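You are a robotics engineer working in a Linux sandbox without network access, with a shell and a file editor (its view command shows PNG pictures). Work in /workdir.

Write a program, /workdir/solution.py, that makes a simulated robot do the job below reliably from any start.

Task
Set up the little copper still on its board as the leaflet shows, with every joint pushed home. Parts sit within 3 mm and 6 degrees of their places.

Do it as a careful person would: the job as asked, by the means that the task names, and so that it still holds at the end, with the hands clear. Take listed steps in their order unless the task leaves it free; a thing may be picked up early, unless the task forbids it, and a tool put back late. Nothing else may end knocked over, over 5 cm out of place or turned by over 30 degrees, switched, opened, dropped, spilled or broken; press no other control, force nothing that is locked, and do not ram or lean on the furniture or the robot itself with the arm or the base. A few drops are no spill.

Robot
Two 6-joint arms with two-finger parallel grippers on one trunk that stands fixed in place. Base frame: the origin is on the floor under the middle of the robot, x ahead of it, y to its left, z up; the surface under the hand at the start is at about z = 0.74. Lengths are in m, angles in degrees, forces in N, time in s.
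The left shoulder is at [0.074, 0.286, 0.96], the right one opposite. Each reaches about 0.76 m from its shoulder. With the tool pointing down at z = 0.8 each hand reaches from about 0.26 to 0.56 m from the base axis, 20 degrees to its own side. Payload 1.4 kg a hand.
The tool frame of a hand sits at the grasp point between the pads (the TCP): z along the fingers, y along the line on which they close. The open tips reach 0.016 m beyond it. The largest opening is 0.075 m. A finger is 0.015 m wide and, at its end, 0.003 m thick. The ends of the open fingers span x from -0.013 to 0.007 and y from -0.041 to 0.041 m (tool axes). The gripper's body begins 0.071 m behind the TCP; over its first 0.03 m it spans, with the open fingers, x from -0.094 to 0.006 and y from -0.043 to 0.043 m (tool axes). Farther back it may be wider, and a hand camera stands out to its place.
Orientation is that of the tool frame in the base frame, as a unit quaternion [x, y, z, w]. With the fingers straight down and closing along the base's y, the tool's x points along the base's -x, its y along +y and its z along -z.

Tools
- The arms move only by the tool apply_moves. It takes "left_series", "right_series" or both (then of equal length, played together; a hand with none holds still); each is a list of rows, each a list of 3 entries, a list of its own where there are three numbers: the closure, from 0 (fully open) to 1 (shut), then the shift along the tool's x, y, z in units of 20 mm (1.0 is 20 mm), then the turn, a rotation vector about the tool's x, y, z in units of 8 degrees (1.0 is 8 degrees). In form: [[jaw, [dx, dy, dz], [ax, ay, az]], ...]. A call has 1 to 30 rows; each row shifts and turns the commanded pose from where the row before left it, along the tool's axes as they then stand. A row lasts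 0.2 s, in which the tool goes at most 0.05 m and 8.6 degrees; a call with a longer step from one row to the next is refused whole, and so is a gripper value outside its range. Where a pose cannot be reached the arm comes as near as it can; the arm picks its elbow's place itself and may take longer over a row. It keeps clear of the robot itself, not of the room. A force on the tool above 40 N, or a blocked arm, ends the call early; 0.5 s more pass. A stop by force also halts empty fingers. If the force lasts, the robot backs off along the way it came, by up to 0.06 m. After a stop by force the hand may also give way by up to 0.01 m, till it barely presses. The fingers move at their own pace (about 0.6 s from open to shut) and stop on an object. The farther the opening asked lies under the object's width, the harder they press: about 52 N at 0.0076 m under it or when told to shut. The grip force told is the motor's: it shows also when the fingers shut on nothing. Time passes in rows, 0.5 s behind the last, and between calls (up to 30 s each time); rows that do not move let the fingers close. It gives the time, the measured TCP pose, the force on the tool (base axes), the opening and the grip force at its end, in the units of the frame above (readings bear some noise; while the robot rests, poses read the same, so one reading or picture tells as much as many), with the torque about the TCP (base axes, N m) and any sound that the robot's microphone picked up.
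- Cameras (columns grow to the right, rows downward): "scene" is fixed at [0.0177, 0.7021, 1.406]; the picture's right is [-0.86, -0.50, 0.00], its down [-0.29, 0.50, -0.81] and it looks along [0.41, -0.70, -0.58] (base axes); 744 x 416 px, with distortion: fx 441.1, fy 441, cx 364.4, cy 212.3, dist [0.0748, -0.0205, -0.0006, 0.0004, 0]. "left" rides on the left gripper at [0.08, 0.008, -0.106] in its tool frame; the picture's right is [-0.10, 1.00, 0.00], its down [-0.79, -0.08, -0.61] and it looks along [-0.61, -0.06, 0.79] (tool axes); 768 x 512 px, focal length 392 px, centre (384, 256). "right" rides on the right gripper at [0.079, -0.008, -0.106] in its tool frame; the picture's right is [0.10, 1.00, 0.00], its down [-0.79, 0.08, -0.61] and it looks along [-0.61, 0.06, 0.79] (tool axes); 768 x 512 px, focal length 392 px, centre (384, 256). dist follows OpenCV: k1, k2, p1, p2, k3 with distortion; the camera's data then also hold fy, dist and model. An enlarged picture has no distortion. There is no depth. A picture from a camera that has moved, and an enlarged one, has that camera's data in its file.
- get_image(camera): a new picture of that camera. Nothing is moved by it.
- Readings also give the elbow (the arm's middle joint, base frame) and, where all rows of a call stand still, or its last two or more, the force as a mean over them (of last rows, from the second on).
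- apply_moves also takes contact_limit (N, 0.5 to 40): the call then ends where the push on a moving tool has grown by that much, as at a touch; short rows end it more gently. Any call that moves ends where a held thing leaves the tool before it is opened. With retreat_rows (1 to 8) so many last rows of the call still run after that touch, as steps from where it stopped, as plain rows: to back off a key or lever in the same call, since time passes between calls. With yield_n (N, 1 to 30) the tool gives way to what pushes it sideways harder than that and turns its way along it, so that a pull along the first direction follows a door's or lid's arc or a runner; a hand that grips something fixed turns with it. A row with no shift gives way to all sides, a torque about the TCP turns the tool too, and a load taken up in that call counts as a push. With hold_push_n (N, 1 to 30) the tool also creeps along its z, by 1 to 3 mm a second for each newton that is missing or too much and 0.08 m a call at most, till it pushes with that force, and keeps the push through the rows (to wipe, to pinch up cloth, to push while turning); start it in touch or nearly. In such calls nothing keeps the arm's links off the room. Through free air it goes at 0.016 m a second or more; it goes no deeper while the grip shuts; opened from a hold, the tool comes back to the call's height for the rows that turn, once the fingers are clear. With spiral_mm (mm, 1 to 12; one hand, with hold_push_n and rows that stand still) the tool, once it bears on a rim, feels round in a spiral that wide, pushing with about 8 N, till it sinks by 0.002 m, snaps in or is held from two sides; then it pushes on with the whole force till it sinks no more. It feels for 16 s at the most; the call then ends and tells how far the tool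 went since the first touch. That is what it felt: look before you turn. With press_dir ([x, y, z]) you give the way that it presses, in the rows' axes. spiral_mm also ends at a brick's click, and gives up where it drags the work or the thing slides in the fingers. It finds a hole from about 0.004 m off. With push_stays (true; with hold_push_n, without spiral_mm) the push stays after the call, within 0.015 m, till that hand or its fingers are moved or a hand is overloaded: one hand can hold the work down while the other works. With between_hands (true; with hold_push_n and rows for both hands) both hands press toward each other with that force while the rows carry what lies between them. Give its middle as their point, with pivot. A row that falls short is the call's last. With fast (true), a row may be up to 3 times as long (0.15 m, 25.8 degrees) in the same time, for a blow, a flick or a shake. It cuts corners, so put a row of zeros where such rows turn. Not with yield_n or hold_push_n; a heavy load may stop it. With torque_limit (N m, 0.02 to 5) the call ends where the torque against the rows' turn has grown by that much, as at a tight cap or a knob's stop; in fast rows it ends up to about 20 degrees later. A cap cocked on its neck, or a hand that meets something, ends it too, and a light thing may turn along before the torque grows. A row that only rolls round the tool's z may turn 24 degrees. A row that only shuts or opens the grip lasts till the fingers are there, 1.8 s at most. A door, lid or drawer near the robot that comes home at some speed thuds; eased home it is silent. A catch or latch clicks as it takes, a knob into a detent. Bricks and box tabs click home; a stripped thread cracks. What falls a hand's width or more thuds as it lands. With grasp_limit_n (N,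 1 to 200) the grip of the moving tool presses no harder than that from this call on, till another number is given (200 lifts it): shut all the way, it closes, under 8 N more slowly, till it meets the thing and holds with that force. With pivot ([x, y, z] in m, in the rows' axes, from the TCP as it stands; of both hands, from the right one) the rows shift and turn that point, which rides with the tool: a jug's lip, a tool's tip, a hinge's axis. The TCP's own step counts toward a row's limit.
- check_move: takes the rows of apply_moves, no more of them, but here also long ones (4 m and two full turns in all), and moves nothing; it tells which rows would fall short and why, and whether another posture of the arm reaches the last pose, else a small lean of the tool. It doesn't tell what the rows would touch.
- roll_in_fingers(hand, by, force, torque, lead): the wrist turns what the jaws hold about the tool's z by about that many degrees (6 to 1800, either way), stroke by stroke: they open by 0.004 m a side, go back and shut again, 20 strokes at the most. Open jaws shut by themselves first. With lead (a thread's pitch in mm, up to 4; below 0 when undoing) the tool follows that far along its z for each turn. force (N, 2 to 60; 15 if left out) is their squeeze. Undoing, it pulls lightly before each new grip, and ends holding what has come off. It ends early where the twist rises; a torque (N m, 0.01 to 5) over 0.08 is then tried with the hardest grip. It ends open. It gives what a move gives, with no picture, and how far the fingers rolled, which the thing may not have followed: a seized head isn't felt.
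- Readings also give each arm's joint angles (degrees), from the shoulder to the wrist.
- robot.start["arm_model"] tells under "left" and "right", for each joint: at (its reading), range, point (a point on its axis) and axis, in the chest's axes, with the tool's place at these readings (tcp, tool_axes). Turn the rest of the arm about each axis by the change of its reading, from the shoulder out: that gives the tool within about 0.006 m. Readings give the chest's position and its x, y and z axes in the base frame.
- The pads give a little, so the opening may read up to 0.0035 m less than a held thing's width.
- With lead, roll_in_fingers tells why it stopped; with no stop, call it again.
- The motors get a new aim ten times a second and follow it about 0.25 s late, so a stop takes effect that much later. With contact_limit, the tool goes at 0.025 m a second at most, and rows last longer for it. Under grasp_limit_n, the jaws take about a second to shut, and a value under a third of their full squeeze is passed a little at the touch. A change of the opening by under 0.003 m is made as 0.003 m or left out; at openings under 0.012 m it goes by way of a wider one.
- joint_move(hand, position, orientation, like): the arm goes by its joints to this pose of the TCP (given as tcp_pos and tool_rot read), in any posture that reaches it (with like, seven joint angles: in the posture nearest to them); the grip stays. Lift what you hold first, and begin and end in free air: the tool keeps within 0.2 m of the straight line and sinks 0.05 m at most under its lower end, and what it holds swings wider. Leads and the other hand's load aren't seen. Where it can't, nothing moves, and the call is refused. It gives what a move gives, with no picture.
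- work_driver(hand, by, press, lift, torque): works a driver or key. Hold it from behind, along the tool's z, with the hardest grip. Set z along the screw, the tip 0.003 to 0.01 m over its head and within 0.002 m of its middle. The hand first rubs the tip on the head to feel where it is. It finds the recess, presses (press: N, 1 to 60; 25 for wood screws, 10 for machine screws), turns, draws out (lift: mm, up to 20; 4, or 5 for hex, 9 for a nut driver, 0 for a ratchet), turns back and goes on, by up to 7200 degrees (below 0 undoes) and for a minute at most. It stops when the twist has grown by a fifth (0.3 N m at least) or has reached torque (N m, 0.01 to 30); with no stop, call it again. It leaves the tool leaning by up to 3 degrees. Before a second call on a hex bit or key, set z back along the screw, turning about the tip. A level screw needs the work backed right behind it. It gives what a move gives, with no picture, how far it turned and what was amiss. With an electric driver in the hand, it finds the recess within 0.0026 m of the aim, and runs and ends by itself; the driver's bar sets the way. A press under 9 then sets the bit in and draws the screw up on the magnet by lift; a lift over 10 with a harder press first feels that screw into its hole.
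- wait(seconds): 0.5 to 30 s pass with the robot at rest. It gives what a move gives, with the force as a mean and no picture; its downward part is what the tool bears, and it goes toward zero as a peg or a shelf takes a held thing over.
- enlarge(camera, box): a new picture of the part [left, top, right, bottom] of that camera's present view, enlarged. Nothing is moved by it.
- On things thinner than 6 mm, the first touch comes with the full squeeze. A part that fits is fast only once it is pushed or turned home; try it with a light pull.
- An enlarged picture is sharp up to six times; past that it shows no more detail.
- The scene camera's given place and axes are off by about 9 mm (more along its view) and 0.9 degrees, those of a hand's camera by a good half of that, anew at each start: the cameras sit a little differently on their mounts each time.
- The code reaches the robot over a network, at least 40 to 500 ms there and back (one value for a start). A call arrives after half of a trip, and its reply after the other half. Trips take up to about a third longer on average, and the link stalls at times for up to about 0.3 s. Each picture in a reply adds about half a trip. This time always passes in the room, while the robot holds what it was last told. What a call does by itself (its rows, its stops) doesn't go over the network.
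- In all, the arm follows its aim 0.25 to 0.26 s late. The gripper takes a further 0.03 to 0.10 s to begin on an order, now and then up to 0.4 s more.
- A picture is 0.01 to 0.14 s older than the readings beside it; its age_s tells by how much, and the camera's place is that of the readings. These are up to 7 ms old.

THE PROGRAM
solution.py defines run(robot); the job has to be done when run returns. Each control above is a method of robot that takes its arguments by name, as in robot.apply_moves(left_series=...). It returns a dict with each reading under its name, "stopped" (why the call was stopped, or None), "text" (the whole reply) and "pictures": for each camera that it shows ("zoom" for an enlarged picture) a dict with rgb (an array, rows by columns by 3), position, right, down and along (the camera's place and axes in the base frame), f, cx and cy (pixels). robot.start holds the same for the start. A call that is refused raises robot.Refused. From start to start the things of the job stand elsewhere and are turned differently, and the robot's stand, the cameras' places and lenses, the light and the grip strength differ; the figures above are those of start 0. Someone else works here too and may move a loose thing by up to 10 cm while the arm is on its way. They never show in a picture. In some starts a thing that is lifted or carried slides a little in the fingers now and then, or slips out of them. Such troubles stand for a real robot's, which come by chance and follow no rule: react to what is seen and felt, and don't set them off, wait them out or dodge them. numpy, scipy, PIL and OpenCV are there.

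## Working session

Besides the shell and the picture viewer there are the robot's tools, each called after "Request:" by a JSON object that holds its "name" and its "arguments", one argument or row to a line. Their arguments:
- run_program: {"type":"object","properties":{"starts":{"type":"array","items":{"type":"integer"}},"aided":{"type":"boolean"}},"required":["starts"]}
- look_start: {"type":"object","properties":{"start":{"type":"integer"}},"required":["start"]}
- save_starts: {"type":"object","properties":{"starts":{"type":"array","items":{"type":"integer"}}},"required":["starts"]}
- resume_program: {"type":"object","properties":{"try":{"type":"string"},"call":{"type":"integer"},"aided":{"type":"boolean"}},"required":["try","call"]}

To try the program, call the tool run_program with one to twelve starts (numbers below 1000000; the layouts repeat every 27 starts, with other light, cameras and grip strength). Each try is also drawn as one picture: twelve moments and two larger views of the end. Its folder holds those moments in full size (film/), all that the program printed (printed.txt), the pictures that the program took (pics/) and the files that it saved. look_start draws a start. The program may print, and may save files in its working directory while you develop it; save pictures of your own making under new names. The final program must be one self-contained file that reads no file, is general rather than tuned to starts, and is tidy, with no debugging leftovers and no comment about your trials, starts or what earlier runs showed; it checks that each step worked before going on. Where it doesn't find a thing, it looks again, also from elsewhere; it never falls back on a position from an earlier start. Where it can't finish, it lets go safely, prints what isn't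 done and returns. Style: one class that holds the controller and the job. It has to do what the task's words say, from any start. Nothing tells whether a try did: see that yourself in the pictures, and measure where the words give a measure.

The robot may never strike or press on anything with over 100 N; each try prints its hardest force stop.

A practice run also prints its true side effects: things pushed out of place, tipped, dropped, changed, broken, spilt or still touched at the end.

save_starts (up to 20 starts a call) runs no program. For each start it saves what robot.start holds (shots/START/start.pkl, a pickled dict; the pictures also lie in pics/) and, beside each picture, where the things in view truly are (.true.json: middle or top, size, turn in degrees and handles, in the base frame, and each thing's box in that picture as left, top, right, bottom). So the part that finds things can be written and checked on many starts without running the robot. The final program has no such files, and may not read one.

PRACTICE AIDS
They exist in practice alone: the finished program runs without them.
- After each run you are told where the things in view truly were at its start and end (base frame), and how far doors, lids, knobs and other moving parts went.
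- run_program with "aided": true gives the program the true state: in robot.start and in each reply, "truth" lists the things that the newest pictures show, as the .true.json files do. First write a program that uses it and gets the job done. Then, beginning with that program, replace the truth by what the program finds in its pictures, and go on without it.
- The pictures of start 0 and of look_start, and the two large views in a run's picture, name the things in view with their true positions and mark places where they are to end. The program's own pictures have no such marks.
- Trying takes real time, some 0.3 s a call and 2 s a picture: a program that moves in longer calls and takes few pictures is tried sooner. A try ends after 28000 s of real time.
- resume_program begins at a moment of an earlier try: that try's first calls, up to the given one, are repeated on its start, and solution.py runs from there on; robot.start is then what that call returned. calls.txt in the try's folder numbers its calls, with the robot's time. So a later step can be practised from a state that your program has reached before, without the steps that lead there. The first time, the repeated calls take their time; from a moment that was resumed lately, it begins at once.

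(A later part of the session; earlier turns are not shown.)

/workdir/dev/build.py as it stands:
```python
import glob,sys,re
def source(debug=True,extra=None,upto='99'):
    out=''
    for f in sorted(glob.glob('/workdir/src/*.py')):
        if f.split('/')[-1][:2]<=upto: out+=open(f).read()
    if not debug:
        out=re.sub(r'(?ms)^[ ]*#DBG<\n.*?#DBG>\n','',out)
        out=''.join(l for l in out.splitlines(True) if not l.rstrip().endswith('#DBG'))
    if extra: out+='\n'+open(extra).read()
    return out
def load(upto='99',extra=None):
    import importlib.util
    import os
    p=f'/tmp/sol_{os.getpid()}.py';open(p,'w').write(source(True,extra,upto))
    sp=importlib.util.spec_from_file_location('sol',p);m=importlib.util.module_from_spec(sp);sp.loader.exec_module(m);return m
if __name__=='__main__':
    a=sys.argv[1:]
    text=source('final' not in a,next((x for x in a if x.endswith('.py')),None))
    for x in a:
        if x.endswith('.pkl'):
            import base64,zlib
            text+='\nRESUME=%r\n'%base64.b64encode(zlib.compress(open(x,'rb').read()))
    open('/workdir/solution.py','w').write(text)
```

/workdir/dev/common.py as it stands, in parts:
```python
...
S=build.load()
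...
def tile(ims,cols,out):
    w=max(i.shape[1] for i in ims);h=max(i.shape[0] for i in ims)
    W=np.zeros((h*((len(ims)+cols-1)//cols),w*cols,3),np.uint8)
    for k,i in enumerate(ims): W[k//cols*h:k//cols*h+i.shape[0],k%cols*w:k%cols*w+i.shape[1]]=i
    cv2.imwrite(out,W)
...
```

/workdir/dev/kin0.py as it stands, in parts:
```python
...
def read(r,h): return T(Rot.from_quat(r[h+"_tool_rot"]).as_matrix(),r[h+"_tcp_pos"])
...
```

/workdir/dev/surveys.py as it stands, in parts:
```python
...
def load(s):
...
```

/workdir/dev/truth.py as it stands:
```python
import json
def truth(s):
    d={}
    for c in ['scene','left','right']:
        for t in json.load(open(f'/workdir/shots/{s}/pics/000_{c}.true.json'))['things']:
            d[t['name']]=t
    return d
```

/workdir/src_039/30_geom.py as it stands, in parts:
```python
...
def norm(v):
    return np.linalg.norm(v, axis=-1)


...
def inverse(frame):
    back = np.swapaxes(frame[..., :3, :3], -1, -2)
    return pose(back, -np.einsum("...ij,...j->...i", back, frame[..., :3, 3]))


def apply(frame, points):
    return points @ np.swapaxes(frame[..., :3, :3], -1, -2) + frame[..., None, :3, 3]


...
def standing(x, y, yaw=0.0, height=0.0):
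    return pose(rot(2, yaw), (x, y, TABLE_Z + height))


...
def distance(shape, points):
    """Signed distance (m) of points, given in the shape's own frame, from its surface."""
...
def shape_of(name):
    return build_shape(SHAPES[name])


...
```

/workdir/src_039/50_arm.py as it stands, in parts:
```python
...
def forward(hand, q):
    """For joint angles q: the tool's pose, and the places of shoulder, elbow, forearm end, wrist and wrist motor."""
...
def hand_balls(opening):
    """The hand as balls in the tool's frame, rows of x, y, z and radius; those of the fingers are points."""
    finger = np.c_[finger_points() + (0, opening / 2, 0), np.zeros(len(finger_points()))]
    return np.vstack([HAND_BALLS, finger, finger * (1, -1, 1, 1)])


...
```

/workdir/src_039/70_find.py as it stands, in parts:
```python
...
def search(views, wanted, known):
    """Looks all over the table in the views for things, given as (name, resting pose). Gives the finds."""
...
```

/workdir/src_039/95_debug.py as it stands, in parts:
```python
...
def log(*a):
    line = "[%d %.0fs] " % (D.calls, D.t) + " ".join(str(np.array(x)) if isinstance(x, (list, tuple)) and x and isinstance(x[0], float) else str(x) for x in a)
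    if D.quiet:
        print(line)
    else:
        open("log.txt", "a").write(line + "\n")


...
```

```bash
cd /workdir && python3 - <<'EOF'
import pickle
tape=pickle.load(open('runs/039_start6018/tape.pkl','rb'))[0]
for k in range(731,750):
    c,a,r=tape[k-1]
    if r.get('t'): print(k,c,a,r.get('right_tcp_pos'),r.get('right_contact_force'),r['right_gripper_width'],r['right_joint angles'],(r['stopped'] or '')[:30],[t['centre'] for t in r['truth'] if t['name']=='thermometer'])
print(tape[742][2]['stopped'])
tape=pickle.load(open('runs/039_start6015/tape.pkl','rb'))[0]
for k in (679,683):
    c,a,r=tape[k-1]
    print(k,c,a,r.get('right_tcp_pos'),r['right_gripper_width'],r['right_joint angles'])
EOF
awk '/===== thermometer/,0' runs/039_start6018/log.txt | grep "REFOUND\|plan\|gripped\|released" | cut -c1-220; cd dev; python3 - <<'EOF'
from common import *
ims=[cv2.imread(f'../runs/039_start6018/look0{k}.jpg') for k in (85,86)]
tile(ims,2,'/tmp/a.png')
EOF
```

```text
731 apply_moves {} [0.4695, -0.2044, 1.0153] [-0.4, 0.6, -0.1] 0.0 [1.7, 7.0, 0.0, 99.4, 33.3, 57.2, -10.7]  [[0.634, -0.486, 0.752]]
732 apply_moves {'grasp_limit_n': 10} [0.4699, -0.2049, 1.0154] [-0.4, -0.1, -1.0] 0.0464 [1.7, 7.2, 0.0, 99.2, 33.5, 57.1, -10.9]  [[0.634, -0.486, 0.752]]
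733 apply_moves {} [0.6304, -0.4897, 0.8202] [1.1, -0.8, 0.8] 0.0464 [-18.7, 61.7, 0.0, 51.8, 32.0, 89.7, 2.7]  [[0.634, -0.486, 0.752]]
734 apply_moves {} [0.6274, -0.4919, 0.8198] [0.4, 0.6, -0.5] 0.0464 [-18.9, 61.0, 0.0, 53.0, 31.5, 90.1, 2.7]  [[0.634, -0.486, 0.752]]
736 apply_moves {'contact_limit': np.float64(16.42897472937151)} [0.6285, -0.496, 0.7954] [-2.7, 1.9, 0.8] 0.0464 [-19.2, 63.4, 0.0, 54.1, 27.9, 90.0, 2.6]  [[0.634, -0.486, 0.752]]
737 apply_moves {} [0.6302, -0.4962, 0.7935] [-5.9, 2.3, 0.6] 0.0464 [-19.2, 64.0, 0.0, 53.6, 27.7, 90.0, 2.6]  [[0.634, -0.486, 0.752]]
738 apply_moves {} [0.6295, -0.495, 0.7916] [2.4, -0.7, -1.1] 0.0464 [-19.1, 63.9, 0.0, 54.0, 27.5, 89.8, 2.4]  [[0.634, -0.486, 0.752]]
739 apply_moves {} [0.6304, -0.4951, 0.7948] [-0.6, 0.0, -1.3] 0.0464 [-19.1, 63.8, 0.0, 53.5, 27.9, 89.9, 2.4]  [[0.634, -0.486, 0.752]]
741 wait {'seconds': 1} [0.6305, -0.4951, 0.7947] [0.2, 0.7, -0.9] 0.0464 [-19.1, 63.8, 0.0, 53.5, 27.9, 89.9, 2.4]  [[0.634, -0.486, 0.752]]
742 apply_moves {} [0.634, -0.4963, 0.9192] [-4.7, 1.1, -0.5] 0.0464 [-19.1, 65.5, 0.0, 21.9, 56.9, 89.9, 2.4]  [[0.634, -0.486, 0.752]]
743 apply_moves {'grasp_limit_n': 10} [0.6021, -0.4847, 0.8581] [1.5, -0.8, -1.5] 0.0433 [-19.0, 67.4, 0.0, 28.7, 59.6, 89.9, 2.1] stopped in row 1 (right hand): [[0.634, -0.486, 0.752]]
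744 apply_moves {} [0.6012, -0.4845, 0.8548] [4.8, -1.6, 0.0] 0.0593 [-19.1, 67.5, 0.0, 29.2, 59.3, 89.7, 2.2]  [[0.634, -0.486, 0.752]]
745 wait {'seconds': 1} [0.6012, -0.4845, 0.8548] [3.6, -2.0, 1.4] 0.0593 [-19.1, 67.5, 0.0, 29.3, 59.3, 89.7, 2.2]  [[0.634, -0.486, 0.752]]
746 apply_moves {} [0.5868, -0.4797, 0.8382] [3.0, -1.8, -2.4] 0.0593 [-19.1, 69.4, 0.0, 28.3, 62.9, 89.8, 2.1] stopped in row 3 (right hand): [[0.634, -0.486, 0.752]]
747 apply_moves {'grasp_limit_n': 10} [0.5895, -0.4808, 0.8416] [2.2, -1.3, 0.3] 0.0 [-19.1, 69.1, 0.0, 28.4, 62.2, 89.8, 2.1]  [[0.634, -0.486, 0.752]]
748 apply_moves {} [0.5354, -0.5473, 0.8828] [5.5, -3.4, 0.7] 0.0 [-29.8, 45.3, 0.0, 66.0, 39.6, 81.6, -3.3]  [[0.634, -0.486, 0.752]]
749 apply_moves {} [0.5419, -0.5474, 0.8871] [1.7, -0.8, 1.7] 0.0 [-29.6, 44.3, 0.0, 67.5, 36.8, 81.1, -3.6]  [[0.634, -0.486, 0.752]]
stopped in row 1 (right hand): the force on the tool passed its limit at 40 N (the readings are from after the stop); the commanded pose is now the measured one
679 apply_moves {} [0.1853, -0.4134, 0.8154] 0.0459 [-32.9, 26.3, 0.0, 124.6, 54.7, 96.6, -10.5]
683 apply_moves {} [0.185, -0.4051, 0.8142] 0.0459 [-15.2, 21.0, 0.0, 134.3, 47.5, 106.4, -31.0]
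[730 1044s] plan thermometer right seat cost 0.78 grasp [ 0.   0.  18.5] w 30 pad [-3.  0.  9.] tilt 30 q [-19.  65.  55.  29.  91.   1.] -> [31. 24. 77. 48. 90.  1.] goal [ 0.46 -0.05  0.96] lean 0
[816 1247s] REFOUND thermometer [ 618.5  -495.77  739.96] lean 0 TRUE(816) thermometer rel [ -44.35 -467.13] z [ 0. 24.] tilt 0 yaw -68.0 est [ -46.21 -468.96] lean 0.0
[816 1247s] plan thermometer right seat cost 0.78 grasp [ 0.   0.  18.5] w 30 pad [-3.  0.  9.] tilt 30 q [-19.  65.  54.  29.  91.   2.] -> [31. 24. 76. 49. 90.  1.] goal [ 0.46 -0.05  0.96] lean 0
[825 1265s] gripped thermometer width 28.5 of 30.0 [-0.22 -0.19 -0.35  0.6  -1.16  0.12]
[827 1267s] plan thermometer right seat cost 0.72 grasp [ 0.   0.  18.5] w 30 pad [-4.49 -0.04  9.  ] tilt 30 q [-19.  63.  52.  34.  91.   3.] -> [32. 22. 80. 45. 91.  1.] goal [ 0.46 -0.05  0.96] lean 0
[876 1322s] released off [-0.41 -0.39  0.06] [-0.07 -0.2  -0.16] TRUE(876) thermometer rel [-43.08  -0.6 ] z [216. 240.] tilt 0 yaw -15.0 est [-43.82   0.23] lean 0.1
```

View /tmp/a.png

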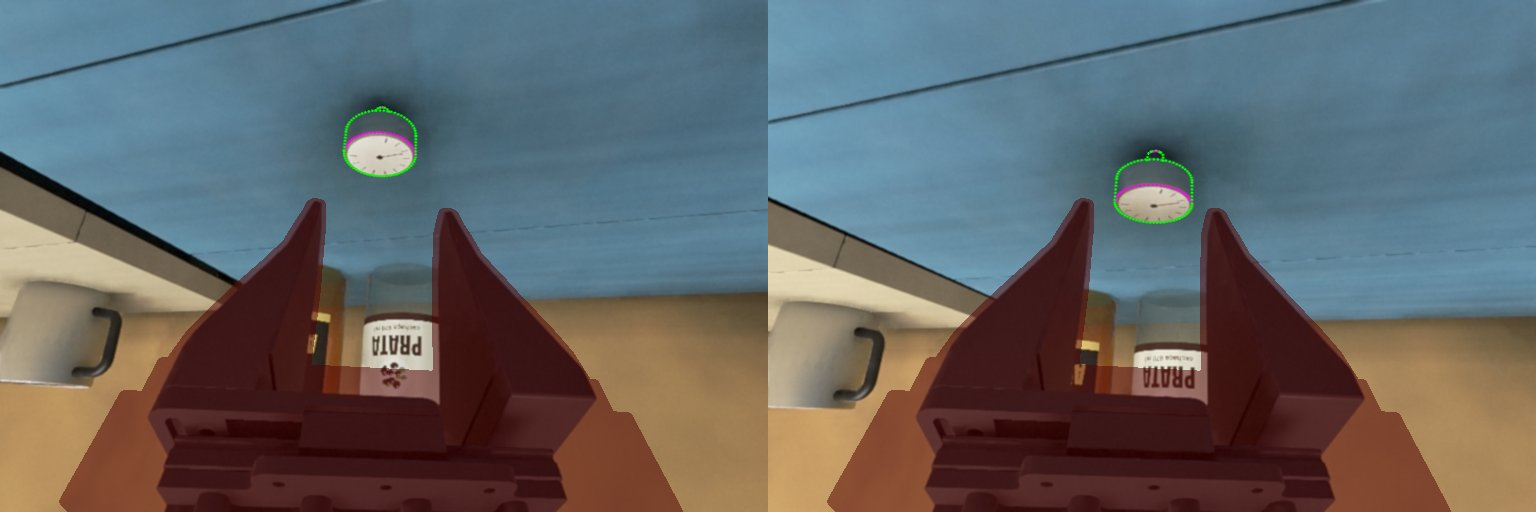

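```bash
cd /workdir/dev && cat > t_body3.py <<'EOF'
import pickle, glob, numpy as np, re, sys
from common import *
np.set_printoptions(precision=0, suppress=True, linewidth=200)
rows=[];sh=S.shape_of('platform');inv=S.inverse(S.standing(0,0))
for f in sorted(glob.glob('../runs/0[23]*_start*/tape.pkl')):
    run=f.split('/')[2]
    try: tape = pickle.load(open(f,'rb'))[0]
    except Exception as e: continue
    for h in ('left','right'):
        for k,(c,a,r) in enumerate(tape):
            if c=='apply_moves' and r.get(h+'_tcp_pos') is not None and r[h+'_tcp_pos'][0]<0.24 and r[h+'_tcp_pos'][2]<0.92:
                q=np.delete(r[h+'_joint angles'],2)*S.DEG; tool=S.forward(h,q)[0]
                pts=S.apply(tool,S.hand_balls(r[h+'_gripper_width'])[len(S.HAND_BALLS):,:3])
                d=S.distance(sh,S.apply(inv,pts))
                rows.append((d.min()*1000,bool(re.search(h+r" hand out of reach[^\n]*robot's body",r['text'])),run,k+1,h,pts[d.argmin()]*1000,S.hand_balls(r[h+'_gripper_width'])[len(S.HAND_BALLS):,:3][d.argmin()]*1000))
for r in rows:
    if r[1]: print('HIT %.1f'%r[0],*r[2:])
seen=set()
for r in sorted(rows,key=lambda r:r[0]):
    if not r[1] and r[2] not in seen and len(seen)<8: seen.add(r[2]);print('%.1f'%r[0],*r[2:])
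EOF
python3 t_body3.py; cat > t_false.py <<'EOF'
import glob,re,numpy as np
for f in sorted(glob.glob('../runs/02[4-9]*/log.txt')+glob.glob('../runs/03*/log.txt')):
    L=open(f).read().splitlines()
    for i,l in enumerate(L):
        m=re.search(r'TROUBLE advance the (\w+) is not where it was',l)
        if m:
            n=m.group(1); look=next(x for x in L[i::-1] if '] look ' in x); sh=re.search(n[:4]+r':(\d+/[\d.]+)',look)
            ref=next((x for x in L[i:] if 'REFOUND '+n in x),'')
            import pickle
            tape=pickle.load(open(f.replace('log.txt','tape.pkl'),'rb'))[0]; c=int(re.match(r'\[(\d+)',l).group(1))
            off=len(tape)-int(re.match(r'\[(\d+)',L[-1]).group(1)) if re.match(r'\[(\d+)',L[-1]) else 0
            ps=[np.array(t['centre']) for (_,_,r) in tape[max(0,c+off-14):c+off] for t in r.get('truth') or [] if t['name'].endswith(n) or t['name']=='tub stand' and n=='stand']
            print(f.split('/')[2],n,sh and sh.group(1),'moved %.0f'%(1000*np.linalg.norm(ps[0]-ps[-1])) if ps else '?')
EOF
python3 t_false.py
```

```text
HIT 2.4 022_start32 36 right [ 164. -223.  793.] [  6.  20. -19.]
HIT 4.4 039_start6015 679 right [ 166. -434.  803.] [  4. -26.  16.]
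HIT 5.0 039_start6015 683 right [ 167. -385.  801.] [ 4. 26. 16.]
1.6 022_start32 51 right [ 163. -277.  793.] [  6. -23. -26.]
3.6 027_start21 681 right [ 166. -425.  791.] [  5. -18.   9.]
3.7 035_start4025 122 left [166. 430. 806.] [  6.  49. -41.]
4.3 028_start1020 675 right [ 166. -424.  790.] [  5. -17.  13.]
4.9 021_start32 119 left [167. -43. 828.] [  6. -53. -58.]
6.1 020_start29 116 left [168. 412. 800.] [ 5. 33. 13.]
6.4 020_start35 482 right [ 168. -400.  815.] [  4. -21.  16.]
7.1 038_start5003 114 left [167. 214. 865.] [  6. -45. -33.]
027_start20 boiler 1269/0.06 ?
027_start25 cup 892/0.01 ?
027_start26 cup 843/0.04 ?
027_start42 neck 484/0.25 ?
028_start1019 sieve 618/0.00 moved 72
028_start1025 cup 802/0.04 moved 66
028_start1027 thermometer 370/0.33 moved 0
028_start1027 thermometer 368/0.34 moved 0
028_start1027 thermometer 365/0.36 moved 0
028_start1027 thermometer 371/0.34 moved 0
028_start1027 thermometer 369/0.34 moved 0
028_start1027 thermometer 374/0.37 moved 0
029_start1027 thermometer 367/0.35 moved 0
030_start2031 boiler 1368/0.02 moved 64
030_start2032 cup 829/0.02 moved 59
035_start4020 cup 790/0.01 moved 74
035_start4029 furnace 1428/0.03 moved 40
035_start4029 stand 2657/0.03 moved 0
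035_start4030 furnace 1386/0.08 moved 55
036_start4029 thermometer 382/0.15 moved 380
038_start5013 thermometer 374/0.38 moved 0
039_start6018 thermometer 360/0.32 moved 0
```

```bash
cd /workdir; ls; wc -l src/*.py; cat src/80_class.py
```

```text
dev
final_031.py
old
pics
runs
shots
solution.py
src
src_014
src_015
src_017
src_019
src_026
src_028
src_030
src_035
src_039
src_bak1
src_bak2
start0
    23 src/10_head.py
    85 src/20_shapes.py
   274 src/30_geom.py
   289 src/40_vision.py
   305 src/50_arm.py
   146 src/60_parts.py
   178 src/70_find.py
   402 src/80_class.py
   266 src/82_survey.py
   216 src/83_plan.py
   312 src/84_handle.py
   114 src/86_job.py
   141 src/95_debug.py
  2751 total


# ---------------------------------------------------------------- the controller

class Trouble(Exception):
    """A step did not work and has to be tried anew."""


class StillBuilder:
    def __init__(self, robot):
        self.robot = robot
        self.random = np.random.default_rng(0)
        self.things = {}
        self.bulk = [("platform", standing(0, 0))]
        self.seated = []
        self.barred = []
        self.lost = set()
        self.retaken = []
        self.clarity = dict.fromkeys([*PARTS, *FIXTURES], 1.0)
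        self.searching = True
        self.worker = None
        self.arms = {hand: Rec(hand=hand, sightings=[], spell=0, slopes=np.zeros((0, 18)), gain=np.zeros((0, 0)),
                               weights=np.zeros(0), tool=body(np.eye(4)), jaw=0.0, holds=None, grasp=None,
                               bears=False, failures=[]) for hand in SIDE}
        self.take_readings(robot.start)
        for hand, arm in self.arms.items():
            arm.command = arm.reading
            picture = (robot.start["pictures"] or {}).get(hand)  #DBG
            if not picture: continue  #DBG
            picture = robot.start["pictures"][hand]
            arm.mount, arm.focal = inverse(arm.reading) @ camera_pose(picture), picture["f"]

    # ------------------------------------------------------------ readings and plain moves

    def call(self, control, **arguments):
        reply = getattr(self.robot, control)(**arguments)
        self.take_readings(reply)
        dbg_call(self, control, arguments, reply)  #DBG
        return reply

    def take_readings(self, reply):
        for hand, arm in self.arms.items():
            if reply.get(hand + "_tcp_pos") is not None:
                arm.reading = pose(Rotation.from_quat(reply[hand + "_tool_rot"]).as_matrix(), reply[hand + "_tcp_pos"])
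                arm.q = np.delete(reply[hand + "_joint angles"], 2) * DEG
                arm.width = reply[hand + "_gripper_width"]
                arm.force = np.array(reply.get(hand + "_mean force") or reply[hand + "_contact_force"], float)
                self.predict(arm)

    def predict(self, arm):
        """Sets the tool, and what it holds, where the readings say they truly are."""
        arm.tool.pose = nudged(arm.reading, pose_error(arm, arm.q))
        if arm.holds:
            self.things[arm.holds].pose = arm.tool.pose @ self.things[arm.holds].mean

    def play(self, arm, poses, **limits):
        """Runs the hand through commanded poses, one a row. Gives the reason if it was stopped."""
        rows = rows_for(poses, arm.jaw)
        for first in range(0, len(rows), 30):
            reply = self.call("apply_moves", **{arm.hand + "_series": rows[first:first + 30]}, **limits)
            stop = reply["stopped"] or ("out of reach" if "hand out of reach" in reply["text"] else "")
            arm.command = arm.reading if stop else poses[min(first + 30, len(rows))]
            self.check_grips("left the tool" in stop)
            if stop:
                return stop
        return None

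    def check_grips(self, left=False):
        """Makes sure that a held part is still between the fingers."""
        for arm in self.arms.values():
            name = arm.holds
            if name and (left or arm.width < min(0.4 * arm.held_width, SHUT)):
                arm.holds, arm.spell = None, arm.spell + 1
                self.lose(name)
                raise Trouble(f"the {name} slipped out of the {arm.hand} hand")

    def slide(self, arm, tool, pace=0.012, touch=None):
        """Moves the tool straight to a true pose, or till it touches something with a force.

        That force is raised for a stretched arm, whose joints' friction reads as a strong push.
        """
        order, q, _ = order_for(arm, tool)
        lever = np.sin(np.clip(min(q[2], arm.q[2]) - ELBOW_SET, 20 * DEG, 60 * DEG)) / np.sin(60 * DEG)
        limits = {"contact_limit": min(touch / lever, 25.0)} if touch else {}
        return self.play(arm, paced(np.array([arm.command, order]), pace, 1), **limits)

    def settle(self, arm, tool, tolerance=0.5 * MM):
        """In free air: takes up what the arm has come to rest short of a true pose; if it overshoots, half of that."""
        share, miss = 1.0, difference(tool, arm.tool.pose)
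        for allowed in (tolerance,) * 3 + (tolerance + MM,) * 2:
            if norm(miss[:3]) < allowed and norm(miss[3:]) < 10 * allowed:
                break
            arm.command = arm.reading
            self.slide(arm, nudged(arm.tool.pose, share * miss),
                       touch=15 if norm(miss[:3]) > 5 * MM or allowed > tolerance else None)
            before, miss = miss[:3], difference(tool, arm.tool.pose)
            if miss[:3] @ before < -0.7 * before @ before and norm(miss[:3]) > 1.5 * MM:
                share = 0.5
                log("overshoot", arm.hand, before * 1000, miss[:3] * 1000)  #DBG
        if norm(miss[:3]) > 5 * MM or norm(miss[3:]) > 3 * DEG:
            raise Trouble(f"the {arm.hand} hand did not get to its place")

    def open_to(self, arm, width, **limits):
        arm.jaw = float(np.clip(1 - width / FULL_OPENING, 0, 1))
        self.call("apply_moves", **{arm.hand + "_series": [[arm.jaw, [0, 0, 0], [0, 0, 0]]]}, **limits)

    def set_empty(self, arm, width):
        """Sets the fingers of an empty hand to a width, in a place where they catch nothing as they go there."""
        before = arm.width
        swept = np.vstack([hand_balls(opening)[len(HAND_BALLS):] for opening in np.linspace(before, width, 12)])
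        if gap_to_things(placed_balls(arm.tool.pose, swept), self.around(arm)) < 3 * MM:
            log("fingers not clear", arm.hand)  #DBG
            self.park(arm)
        self.open_to(arm, width, grasp_limit_n=10)
        if arm.width > 1.15 * width + SHUT:
            self.open_to(arm, max(before, open_width(arm.width)))
            raise Trouble(f"something is between the fingers of the {arm.hand} hand")

    # ------------------------------------------------------------ keeping clear

    def other(self, arm):
        return self.arms[OTHER[arm.hand]]

    def holder(self):
        return next((arm for arm in self.arms.values() if arm.holds), None)

    def known(self, without=()):
        """The things that are taken to be where they were last seen."""
        return {name: thing for name, thing in self.things.items() if name not in [*without, *self.lost]}

    def lose(self, name):
        """Notes that a thing is not where it was; its last pose is kept as the place to search round."""
        self.lost.add(name)
        self.seated = [other for other in self.seated if other != name]

    def obstacles(self, without=()):
        held = [arm.holds for arm in self.arms.values()]
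        return self.bulk + [(name, thing.pose) for name, thing in self.known([*without, *held]).items()]

    def around(self, arm):
        """The obstacles, with the other hand and what it holds among them."""
        other = self.other(arm)
        held = [(other.holds, self.things[other.holds].pose)] if other.holds else []
        return self.obstacles() + hand_pieces(other.tool.pose, other.width) + held

    def hazards(self):
        """The spaces in which things may lie unseen."""
        zones = [("haze", pose(position=self.things[name].pose[:3, 3])) for name in self.lost]
        return zones + [("unknown", standing(0, 0))] * self.searching

    def gaps(self, arm, q, tools, opening, obstacles, load=None):
        """The least gap, for each posture, between the arm (with a load, given as points) and the things or itself.

        The robot keeps its hands off its platform by its own readings, so that gap counts as well.
        """
        own = hand_balls(opening)
        if load is not None:
            own = np.vstack([own, np.pad(load, ((0, 0), (0, 1)))])
        own, links = placed_balls(tools, own), link_balls(arm.hand, q)
        balls = np.concatenate([own, links[:, 5:]], 1)
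        coarse = np.concatenate([own[:, :len(HAND_BALLS)], own[:, len(HAND_BALLS)::8]], 1)
        to_itself = gap_between(coarse, links[:, :6]) - 5 * MM
        as_read = gap_to_things(placed_balls(forward(arm.hand, q)[0], HAND_BALLS), [("platform", standing(0, 0))])
        return np.min([gap_to_things(balls, obstacles), gap_to_table(balls), to_itself, as_read], 0)

    def gaps_to_other(self, arm, q, tools):
        """The least gap, for each posture, between the two arms with what they hold, less a margin."""
        other, balls = self.other(arm), []
        for one, angles, frames in ((arm, q, tools), (other, other.q[None], other.tool.pose[None])):
            balls.append(arm_balls(one.hand, angles, frames, one.width, 8))
            if one.holds:
                load = np.pad(self.load_of(one)[::6], ((0, 0), (0, 1)))
                balls[-1] = np.concatenate([balls[-1], placed_balls(frames, load)], 1)
        return gap_between(*balls) - 8 * MM

    def load_of(self, arm):
        return apply(self.things[arm.holds].mean, shape_of(arm.holds).coarse) if arm.holds else None

    def clearance(self, arm, ends, widening):
        """A test of postures for a way between two ends; the gaps have to widen at a rate from what they are there.

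        The elbow has to stay bent, or its friction reads as a strong push. Gives None if the second end is not free.
        """
        load, groups = self.load_of(arm), [things for things in (self.obstacles(), self.hazards()) if things]

        def measure(q, tools):
            return np.array([self.gaps_to_other(arm, q, tools)]
                            + [self.gaps(arm, q, tools, arm.width, things, load) for things in groups])

        def test(q):
            tools = true_tool(arm, q)
            wanted = (at_ends[:, None] - 2 * MM + widening * norm(tools[:, None, :3, 3] - tips[:, :3, 3])).min(-1)
            bent = q[:, 2] > min(ELBOW_SET + 25 * DEG, ends[:, 2].min() - 2 * DEG)
            return bent & (measure(q, tools) >= np.minimum(wanted, 0.018)).all(0)

        tips = true_tool(arm, ends)
        at_ends = measure(ends, tips)
        return test if at_ends[:2, 1].min() > -3 * MM else None

    def heights(self, arm, q):
        """How high over the table the fingers and their load hang in postures."""
        points = np.vstack([finger_points(), self.load_of(arm)]) if arm.holds else finger_points()
        return apply(true_tool(arm, q), points)[..., 2].min(-1) - TABLE_Z

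    def low_way(self, arm, ends, test):
        """A way on which the held part goes round things, upright and low, so that little happens if it falls."""
        tips, share = true_tool(arm, ends), self.random.uniform(size=(400, 1))
        axes = true_tool(arm, ends[0] + share * (ends[1] - ends[0]))[:, :3, :3]
        ups = unit(tips[0, 2, :3] + share * (tips[1, 2, :3] - tips[0, 2, :3]))
        axes = turn(np.cross(dot(axes, ups[:, None]), UP)) @ axes
        places = tips[0, :3, 3] + share * (tips[1, :3, 3] - tips[0, :3, 3])
        places += self.random.normal(0, 0.07, places.shape)
        places[:, 2] = TABLE_Z + self.random.choice(CARRY, len(share)) - (axes[:, 2] @ self.load_of(arm).T).min(1)
        plumb = displaced(arm.hand, ends[:, None], np.outer(np.arange(-0.15, 0.16, 0.02), UP))
        nodes = free_nodes(arm.hand, ends, [order_for(arm, pose(axes, places))[1], *plumb], test)
        return shortest_way(nodes, test, np.square(self.heights(arm, nodes)))

    def raised_way(self, arm, ends, test):
        """A way up, across and down; if that can be done, it crosses above the parts."""
        tips = true_tool(arm, ends)
        wished = np.clip(CRUISE - self.heights(arm, ends), 0, norm(tips[1, :2, 3] - tips[0, :2, 3]))
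        lifts = [sorted({0, low, low / 2, low + 0.04, low + 0.1, low + 0.16}) for low in wished]
        for pair in sorted(((a, b) for a in lifts[0] for b in lifts[1]),
                           key=lambda pair: sum(pair) + 9 * np.clip(wished - pair, 0, None).sum()):
            vias = displaced(arm.hand, ends, np.outer(pair, UP))
            q = through([ends[0], *vias, ends[1]])
            if reachable(arm.hand, vias).all() and test(q[::5]).all() and test(q).all():
                return q
        return None

    def any_way(self, arm, ends, test):
        """A way over random postures near the ends and near the folded arm."""
        offsets = self.random.uniform((-0.14, -0.14, -0.03), 0.14, (2, 80, 3)) * self.random.uniform(0.3, 1, (2, 80, 1))
        middles = (ends.sum(0) + FOLDED) / 3 + self.random.normal(0, (0.5, 0.35, 0.3, 0.3, 0.2, 0.4), (80, 6))
        nodes = free_nodes(arm.hand, ends, [*displaced(arm.hand, ends[:, None], offsets), middles], test)
        return shortest_way(nodes, test, np.ones(len(nodes)))

    def way(self, arm, goal):
        """Joint angles along a free way from where the arm is to the goal's, or None."""
        ends = np.array([arm.q, goal])
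        planners = [self.low_way] * bool(arm.holds) + [self.raised_way]
        for planner, widening in [*product(planners, WIDENING), (self.any_way, min(WIDENING))]:
            if (test := self.clearance(arm, ends, widening)) and (q := planner(arm, ends, test)) is not None:
                dbg_way(self, arm, planner, q)  #DBG
                return q
        return None

    def travel(self, arm, tool):
        """Takes the tool through free air to a true pose."""
        self.follow(arm, order_for(arm, tool)[1])
        log("sag", arm.holds, difference(arm.reading, arm.command) * np.repeat((1000, 1 / DEG), 3))  #DBG
        self.settle(arm, tool, 2.5 * MM)

    def follow(self, arm, goal):
        q = self.way(arm, goal)
        if q is None:
            raise Trouble(f"no free way for the {arm.hand} hand")
        poses = forward(arm.hand, q)[0]
        if self.play(arm, paced(np.concatenate([poses, poses[-1:]]), 0.02 if arm.holds else 0.035, 2)):
            raise Trouble(f"the {arm.hand} arm met something on its way")

    def park(self, arm):
        if norm(arm.q - PARKED) > 0.1:
            self.follow(arm, PARKED)

    def make_room(self, arm):
        """Parks the other hand; while that is hemmed in, this one swings out toward its own side."""
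        for swing_by in (12, 25, 40):
            if not self.attempt(self.park, self.other(arm)):
                break
            self.attempt(self.follow, arm, displaced(arm.hand, arm.q - swing_by * DEG * np.eye(6)[0], 0.04 * UP))

    # ------------------------------------------------------------ looking

    def view_of(self, arm, picture, carrier):
        view, other = make_view(picture, carrier, arm.mount), self.other(arm)
        view.hidden = hand_mask(view, arm.width + MM * bool(arm.holds), 1.5 * MM)
        for ball in link_balls(other.hand, other.q):
            cover(view, view.hidden, ball[None, :3], 1.15 * ball[3])
        view.screens = [(name, frame, 2 * MM)
                        for name, frame in hand_pieces(other.tool.pose, other.width) + self.bulk[:1]]
        return view

    def snap(self, arm):
        """A view of a hand's camera; its carrier is the tool, expected where the readings say."""
        picture = self.call("get_image", camera=arm.hand)["pictures"][arm.hand]
        arm.tool.mean = arm.tool.pose.copy()
        arm.tool.prior = pose_doubt(arm, arm.q) + arm.bears * spread(2 * MM, 0.4 * DEG)
        return self.view_of(arm, picture, arm.tool)

    def close_up(self, arm, view, points):
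        """An enlarged view of the points, or None if they do not show."""
        pixels, depth = project(view, points)
        pixels = pixels[(depth > 0.03) & (pixels > 0).all(1) & (pixels < view.size).all(1)]
        if len(pixels) < 3:
            return None
        half = np.maximum(np.ptp(pixels, axis=0) / 2 + 8, (64, 43))
        middle = (pixels.min(0) + pixels.max(0)) / 2
        box = np.clip(np.r_[middle - half, middle + half], 0, np.tile(view.size, 2))
        picture = self.call("enlarge", camera=arm.hand, box=[int(v) for v in box])["pictures"]["zoom"]
        return self.view_of(arm, picture, arm.tool)

    def look(self, arms, focus=None):
        """Takes pictures (also enlarged ones of the focus points) and brings hands and things into line with them."""
        views, resting = [self.snap(arm) for arm in arms], self.known()
        self.check_grips()
        fit(views, resting, (6, 4, 3, 2))
        close = [] if focus is None else [self.close_up(arm, view, focus) for arm, view in zip(arms, views)]
        close = [view for view in close if view is not None]
        support = fit(views + close, resting, (6, 4, 3, 2, 1.5, 1.5) if close else (1.5, 1.2))
        for arm in arms:
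            share = backing(support, arm.holds)[1] if arm.holds else 1.0
            if share < 0.62 and self.find_in_hand(arm, views, close, share):
                support = fit(views + close, resting, (6, 4, 3, 2, 1.5, 1.5))
        for k, arm in enumerate(arms):
            length, share = backing({key: v for key, v in support.items() if key[0] == k and key[1] != arm.holds})
            if length > 150 and share > 0.4 and not arm.bears:
                arm.sightings = arm.sightings[-70:] + [sighting(arm.q, arm.spell, arm.reading, arm.tool)]
                learn_faults(arm)
        dbg_look(self, arms, views + close, resting, support)  #DBG
        self.remember(resting, support)
        return views + close, support

    def remember(self, things, support):
        """Makes the fitted poses the ones to expect, and notes which things were not where they should be."""
        for name, thing in things.items():
            length, share = backing(support, name)
            if name in [arm.holds for arm in self.arms.values()]:
                if share > 0.35:
                    thing.mean, thing.prior = inverse(thing.parent.pose) @ thing.pose, thing.cov + GRIP_DRIFT
            elif thing.parent is None:
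                if length > 100 and share < 0.3 * self.clarity[name]:
                    self.lose(name)
                    thing.pose = thing.mean.copy()
                elif length > 20:
                    if is_level(thing.mean):
                        thing.mean = nudged(thing.mean, difference(thing.pose, thing.mean) * (1, 1, 0, 0, 0, 1))
                    else:
                        thing.pose = shifted(thing.pose, max(-height_of(name, thing.pose), 0) * UP)
                        thing.mean = thing.pose.copy()
                    thing.prior = table_doubt(thing.mean, 0.7 * MM, 0.7 * DEG)
        for arm in self.arms.values():
            if not arm.bears:
                self.predict(arm)

    def find_in_hand(self, arm, views, close, share):
        """Searches for a part that may have slid or turned between the pads. Gives whether a pose fits better."""
        name, thing, tool = arm.holds, self.things[arm.holds], arm.tool.pose
        pivot = pose(position=apply(thing.mean, arm.grasp.middle[None])[0])
        turns = np.mgrid[-12:13:12, -48:49:8, 0:1].reshape(3, -1).T * DEG
        slides = np.mgrid[-16:17:2, 0:1, -8:19:2].reshape(3, -1).T * MM
        frames = tool @ pivot @ pose(turn(turns)) @ inverse(pivot) @ thing.mean
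        shifts = np.tile(slides @ tool[:3, :3].T, (len(turns), 1, 1))
        axes, others = np.kron(np.eye(2), tool[:3, :3]), self.known([name])
        doubt, costs = axes @ GRIP_DOUBT @ axes.T, 0.1 * norm(turns)[:, None] + 2 * norm(slides)
        finds = [try_place(views, name, frame, others, doubt) for frame in hunt(views, name, frames, shifts, 8, costs)]
        if close:
            finds = [try_place(views + close, name, find.pose, others, doubt) for find in finds]
        unmoved = try_place(views + close, name, thing.pose, others, doubt)
        best = best_of([unmoved] + [altered(find, support=find.support - 0.05) for find in finds])
        log("in hand", name, " ".join("%.2f/%.0f" % (f.support, f.length) for f in [unmoved] + finds), difference(inverse(tool) @ best.pose, thing.mean) * np.repeat((1000, 1 / DEG), 3))  #DBG
        if best.support < max(share + 0.03, 0.35):
            return False
        thing.pose, thing.mean, thing.prior = best.pose, inverse(tool) @ best.pose, GRIP_DOUBT
        return True

    def vantage(self, arm, point, rises, ranges, worth, tries=25):
        """A true tool pose, clear of everything, from which the camera sees the point well."""
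        count, uniform = 4000, self.random.uniform
        rise, far = uniform(*rises, count) * DEG, uniform(*ranges, count)
        where = np.c_[uniform(-0.45, 0.45, count), uniform(-0.48, -0.3, count), np.ones(count)]
        facing = tool_axes(bearing(arm.hand, point)[0] + uniform(-2, 2, count), np.pi / 2 - rise - 16 * DEG,
                           uniform(-0.5, 0.5, count))
        eye = point - far[:, None] * unit(np.einsum("nij,nj->ni", facing @ arm.mount[:3, :3], where))
        tools = pose(facing, eye - facing @ arm.mount[:3, 3])
        _, q, room = order_for(arm, tools)
        costs = strain(q, room) + 2 * far + 0.15 * norm(q - arm.q) + 0.3 * abs(where[:, 0])
        order = [k for k in np.argsort(costs)[:600] if np.isfinite(costs[k])]
        best, obstacles = (np.inf, None), self.obstacles() + self.hazards()
        for some in np.array_split(self.random.permutation(order), 20):
            if len(some) and tries > 0:
                gaps = np.minimum(self.gaps(arm, q[some], tools[some], arm.width, obstacles),
                                  self.gaps_to_other(arm, q[some], tools[some]) - 0.01)
                for k in some[gaps > 0.015][:4]:
                    tries -= 1
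                    best = min(best, (costs[k] - worth(self.sketch(arm, tools[k])), tools[k]), key=lambda pair: pair[0])
        return best[1]

    def sketch(self, arm, tool):
        """The view, without a picture, that a hand's camera would have from a pose."""
        blank = {"rgb": np.zeros((64, 96, 3), np.uint8), "f": arm.focal / 8, "cx": 48, "cy": 32}
        return self.view_of(arm, blank, body(tool))

    def shown_share(self, view, name, frame, zone=None):
        """The share of a thing's edges, of those near the points zone if given, that nothing hides in the view."""
        others = [(n, thing.pose, 0.0) for n, thing in self.known([name]).items()]
        bare = altered(view, screens=[], hidden=0 * view.hidden, f=view.f / 4)
        lengths = []
        for edges in (visible_edges(view, name, frame, others), visible_edges(bare, name, frame)):
            near = 1 if zone is None else norm(apply(frame, edges.points)[:, None] - zone).min(1, initial=9) < 0.02
            lengths.append((edges.lengths * edges.trust * near).sum())
        return lengths[0] / (lengths[1] + 1e-6)
```

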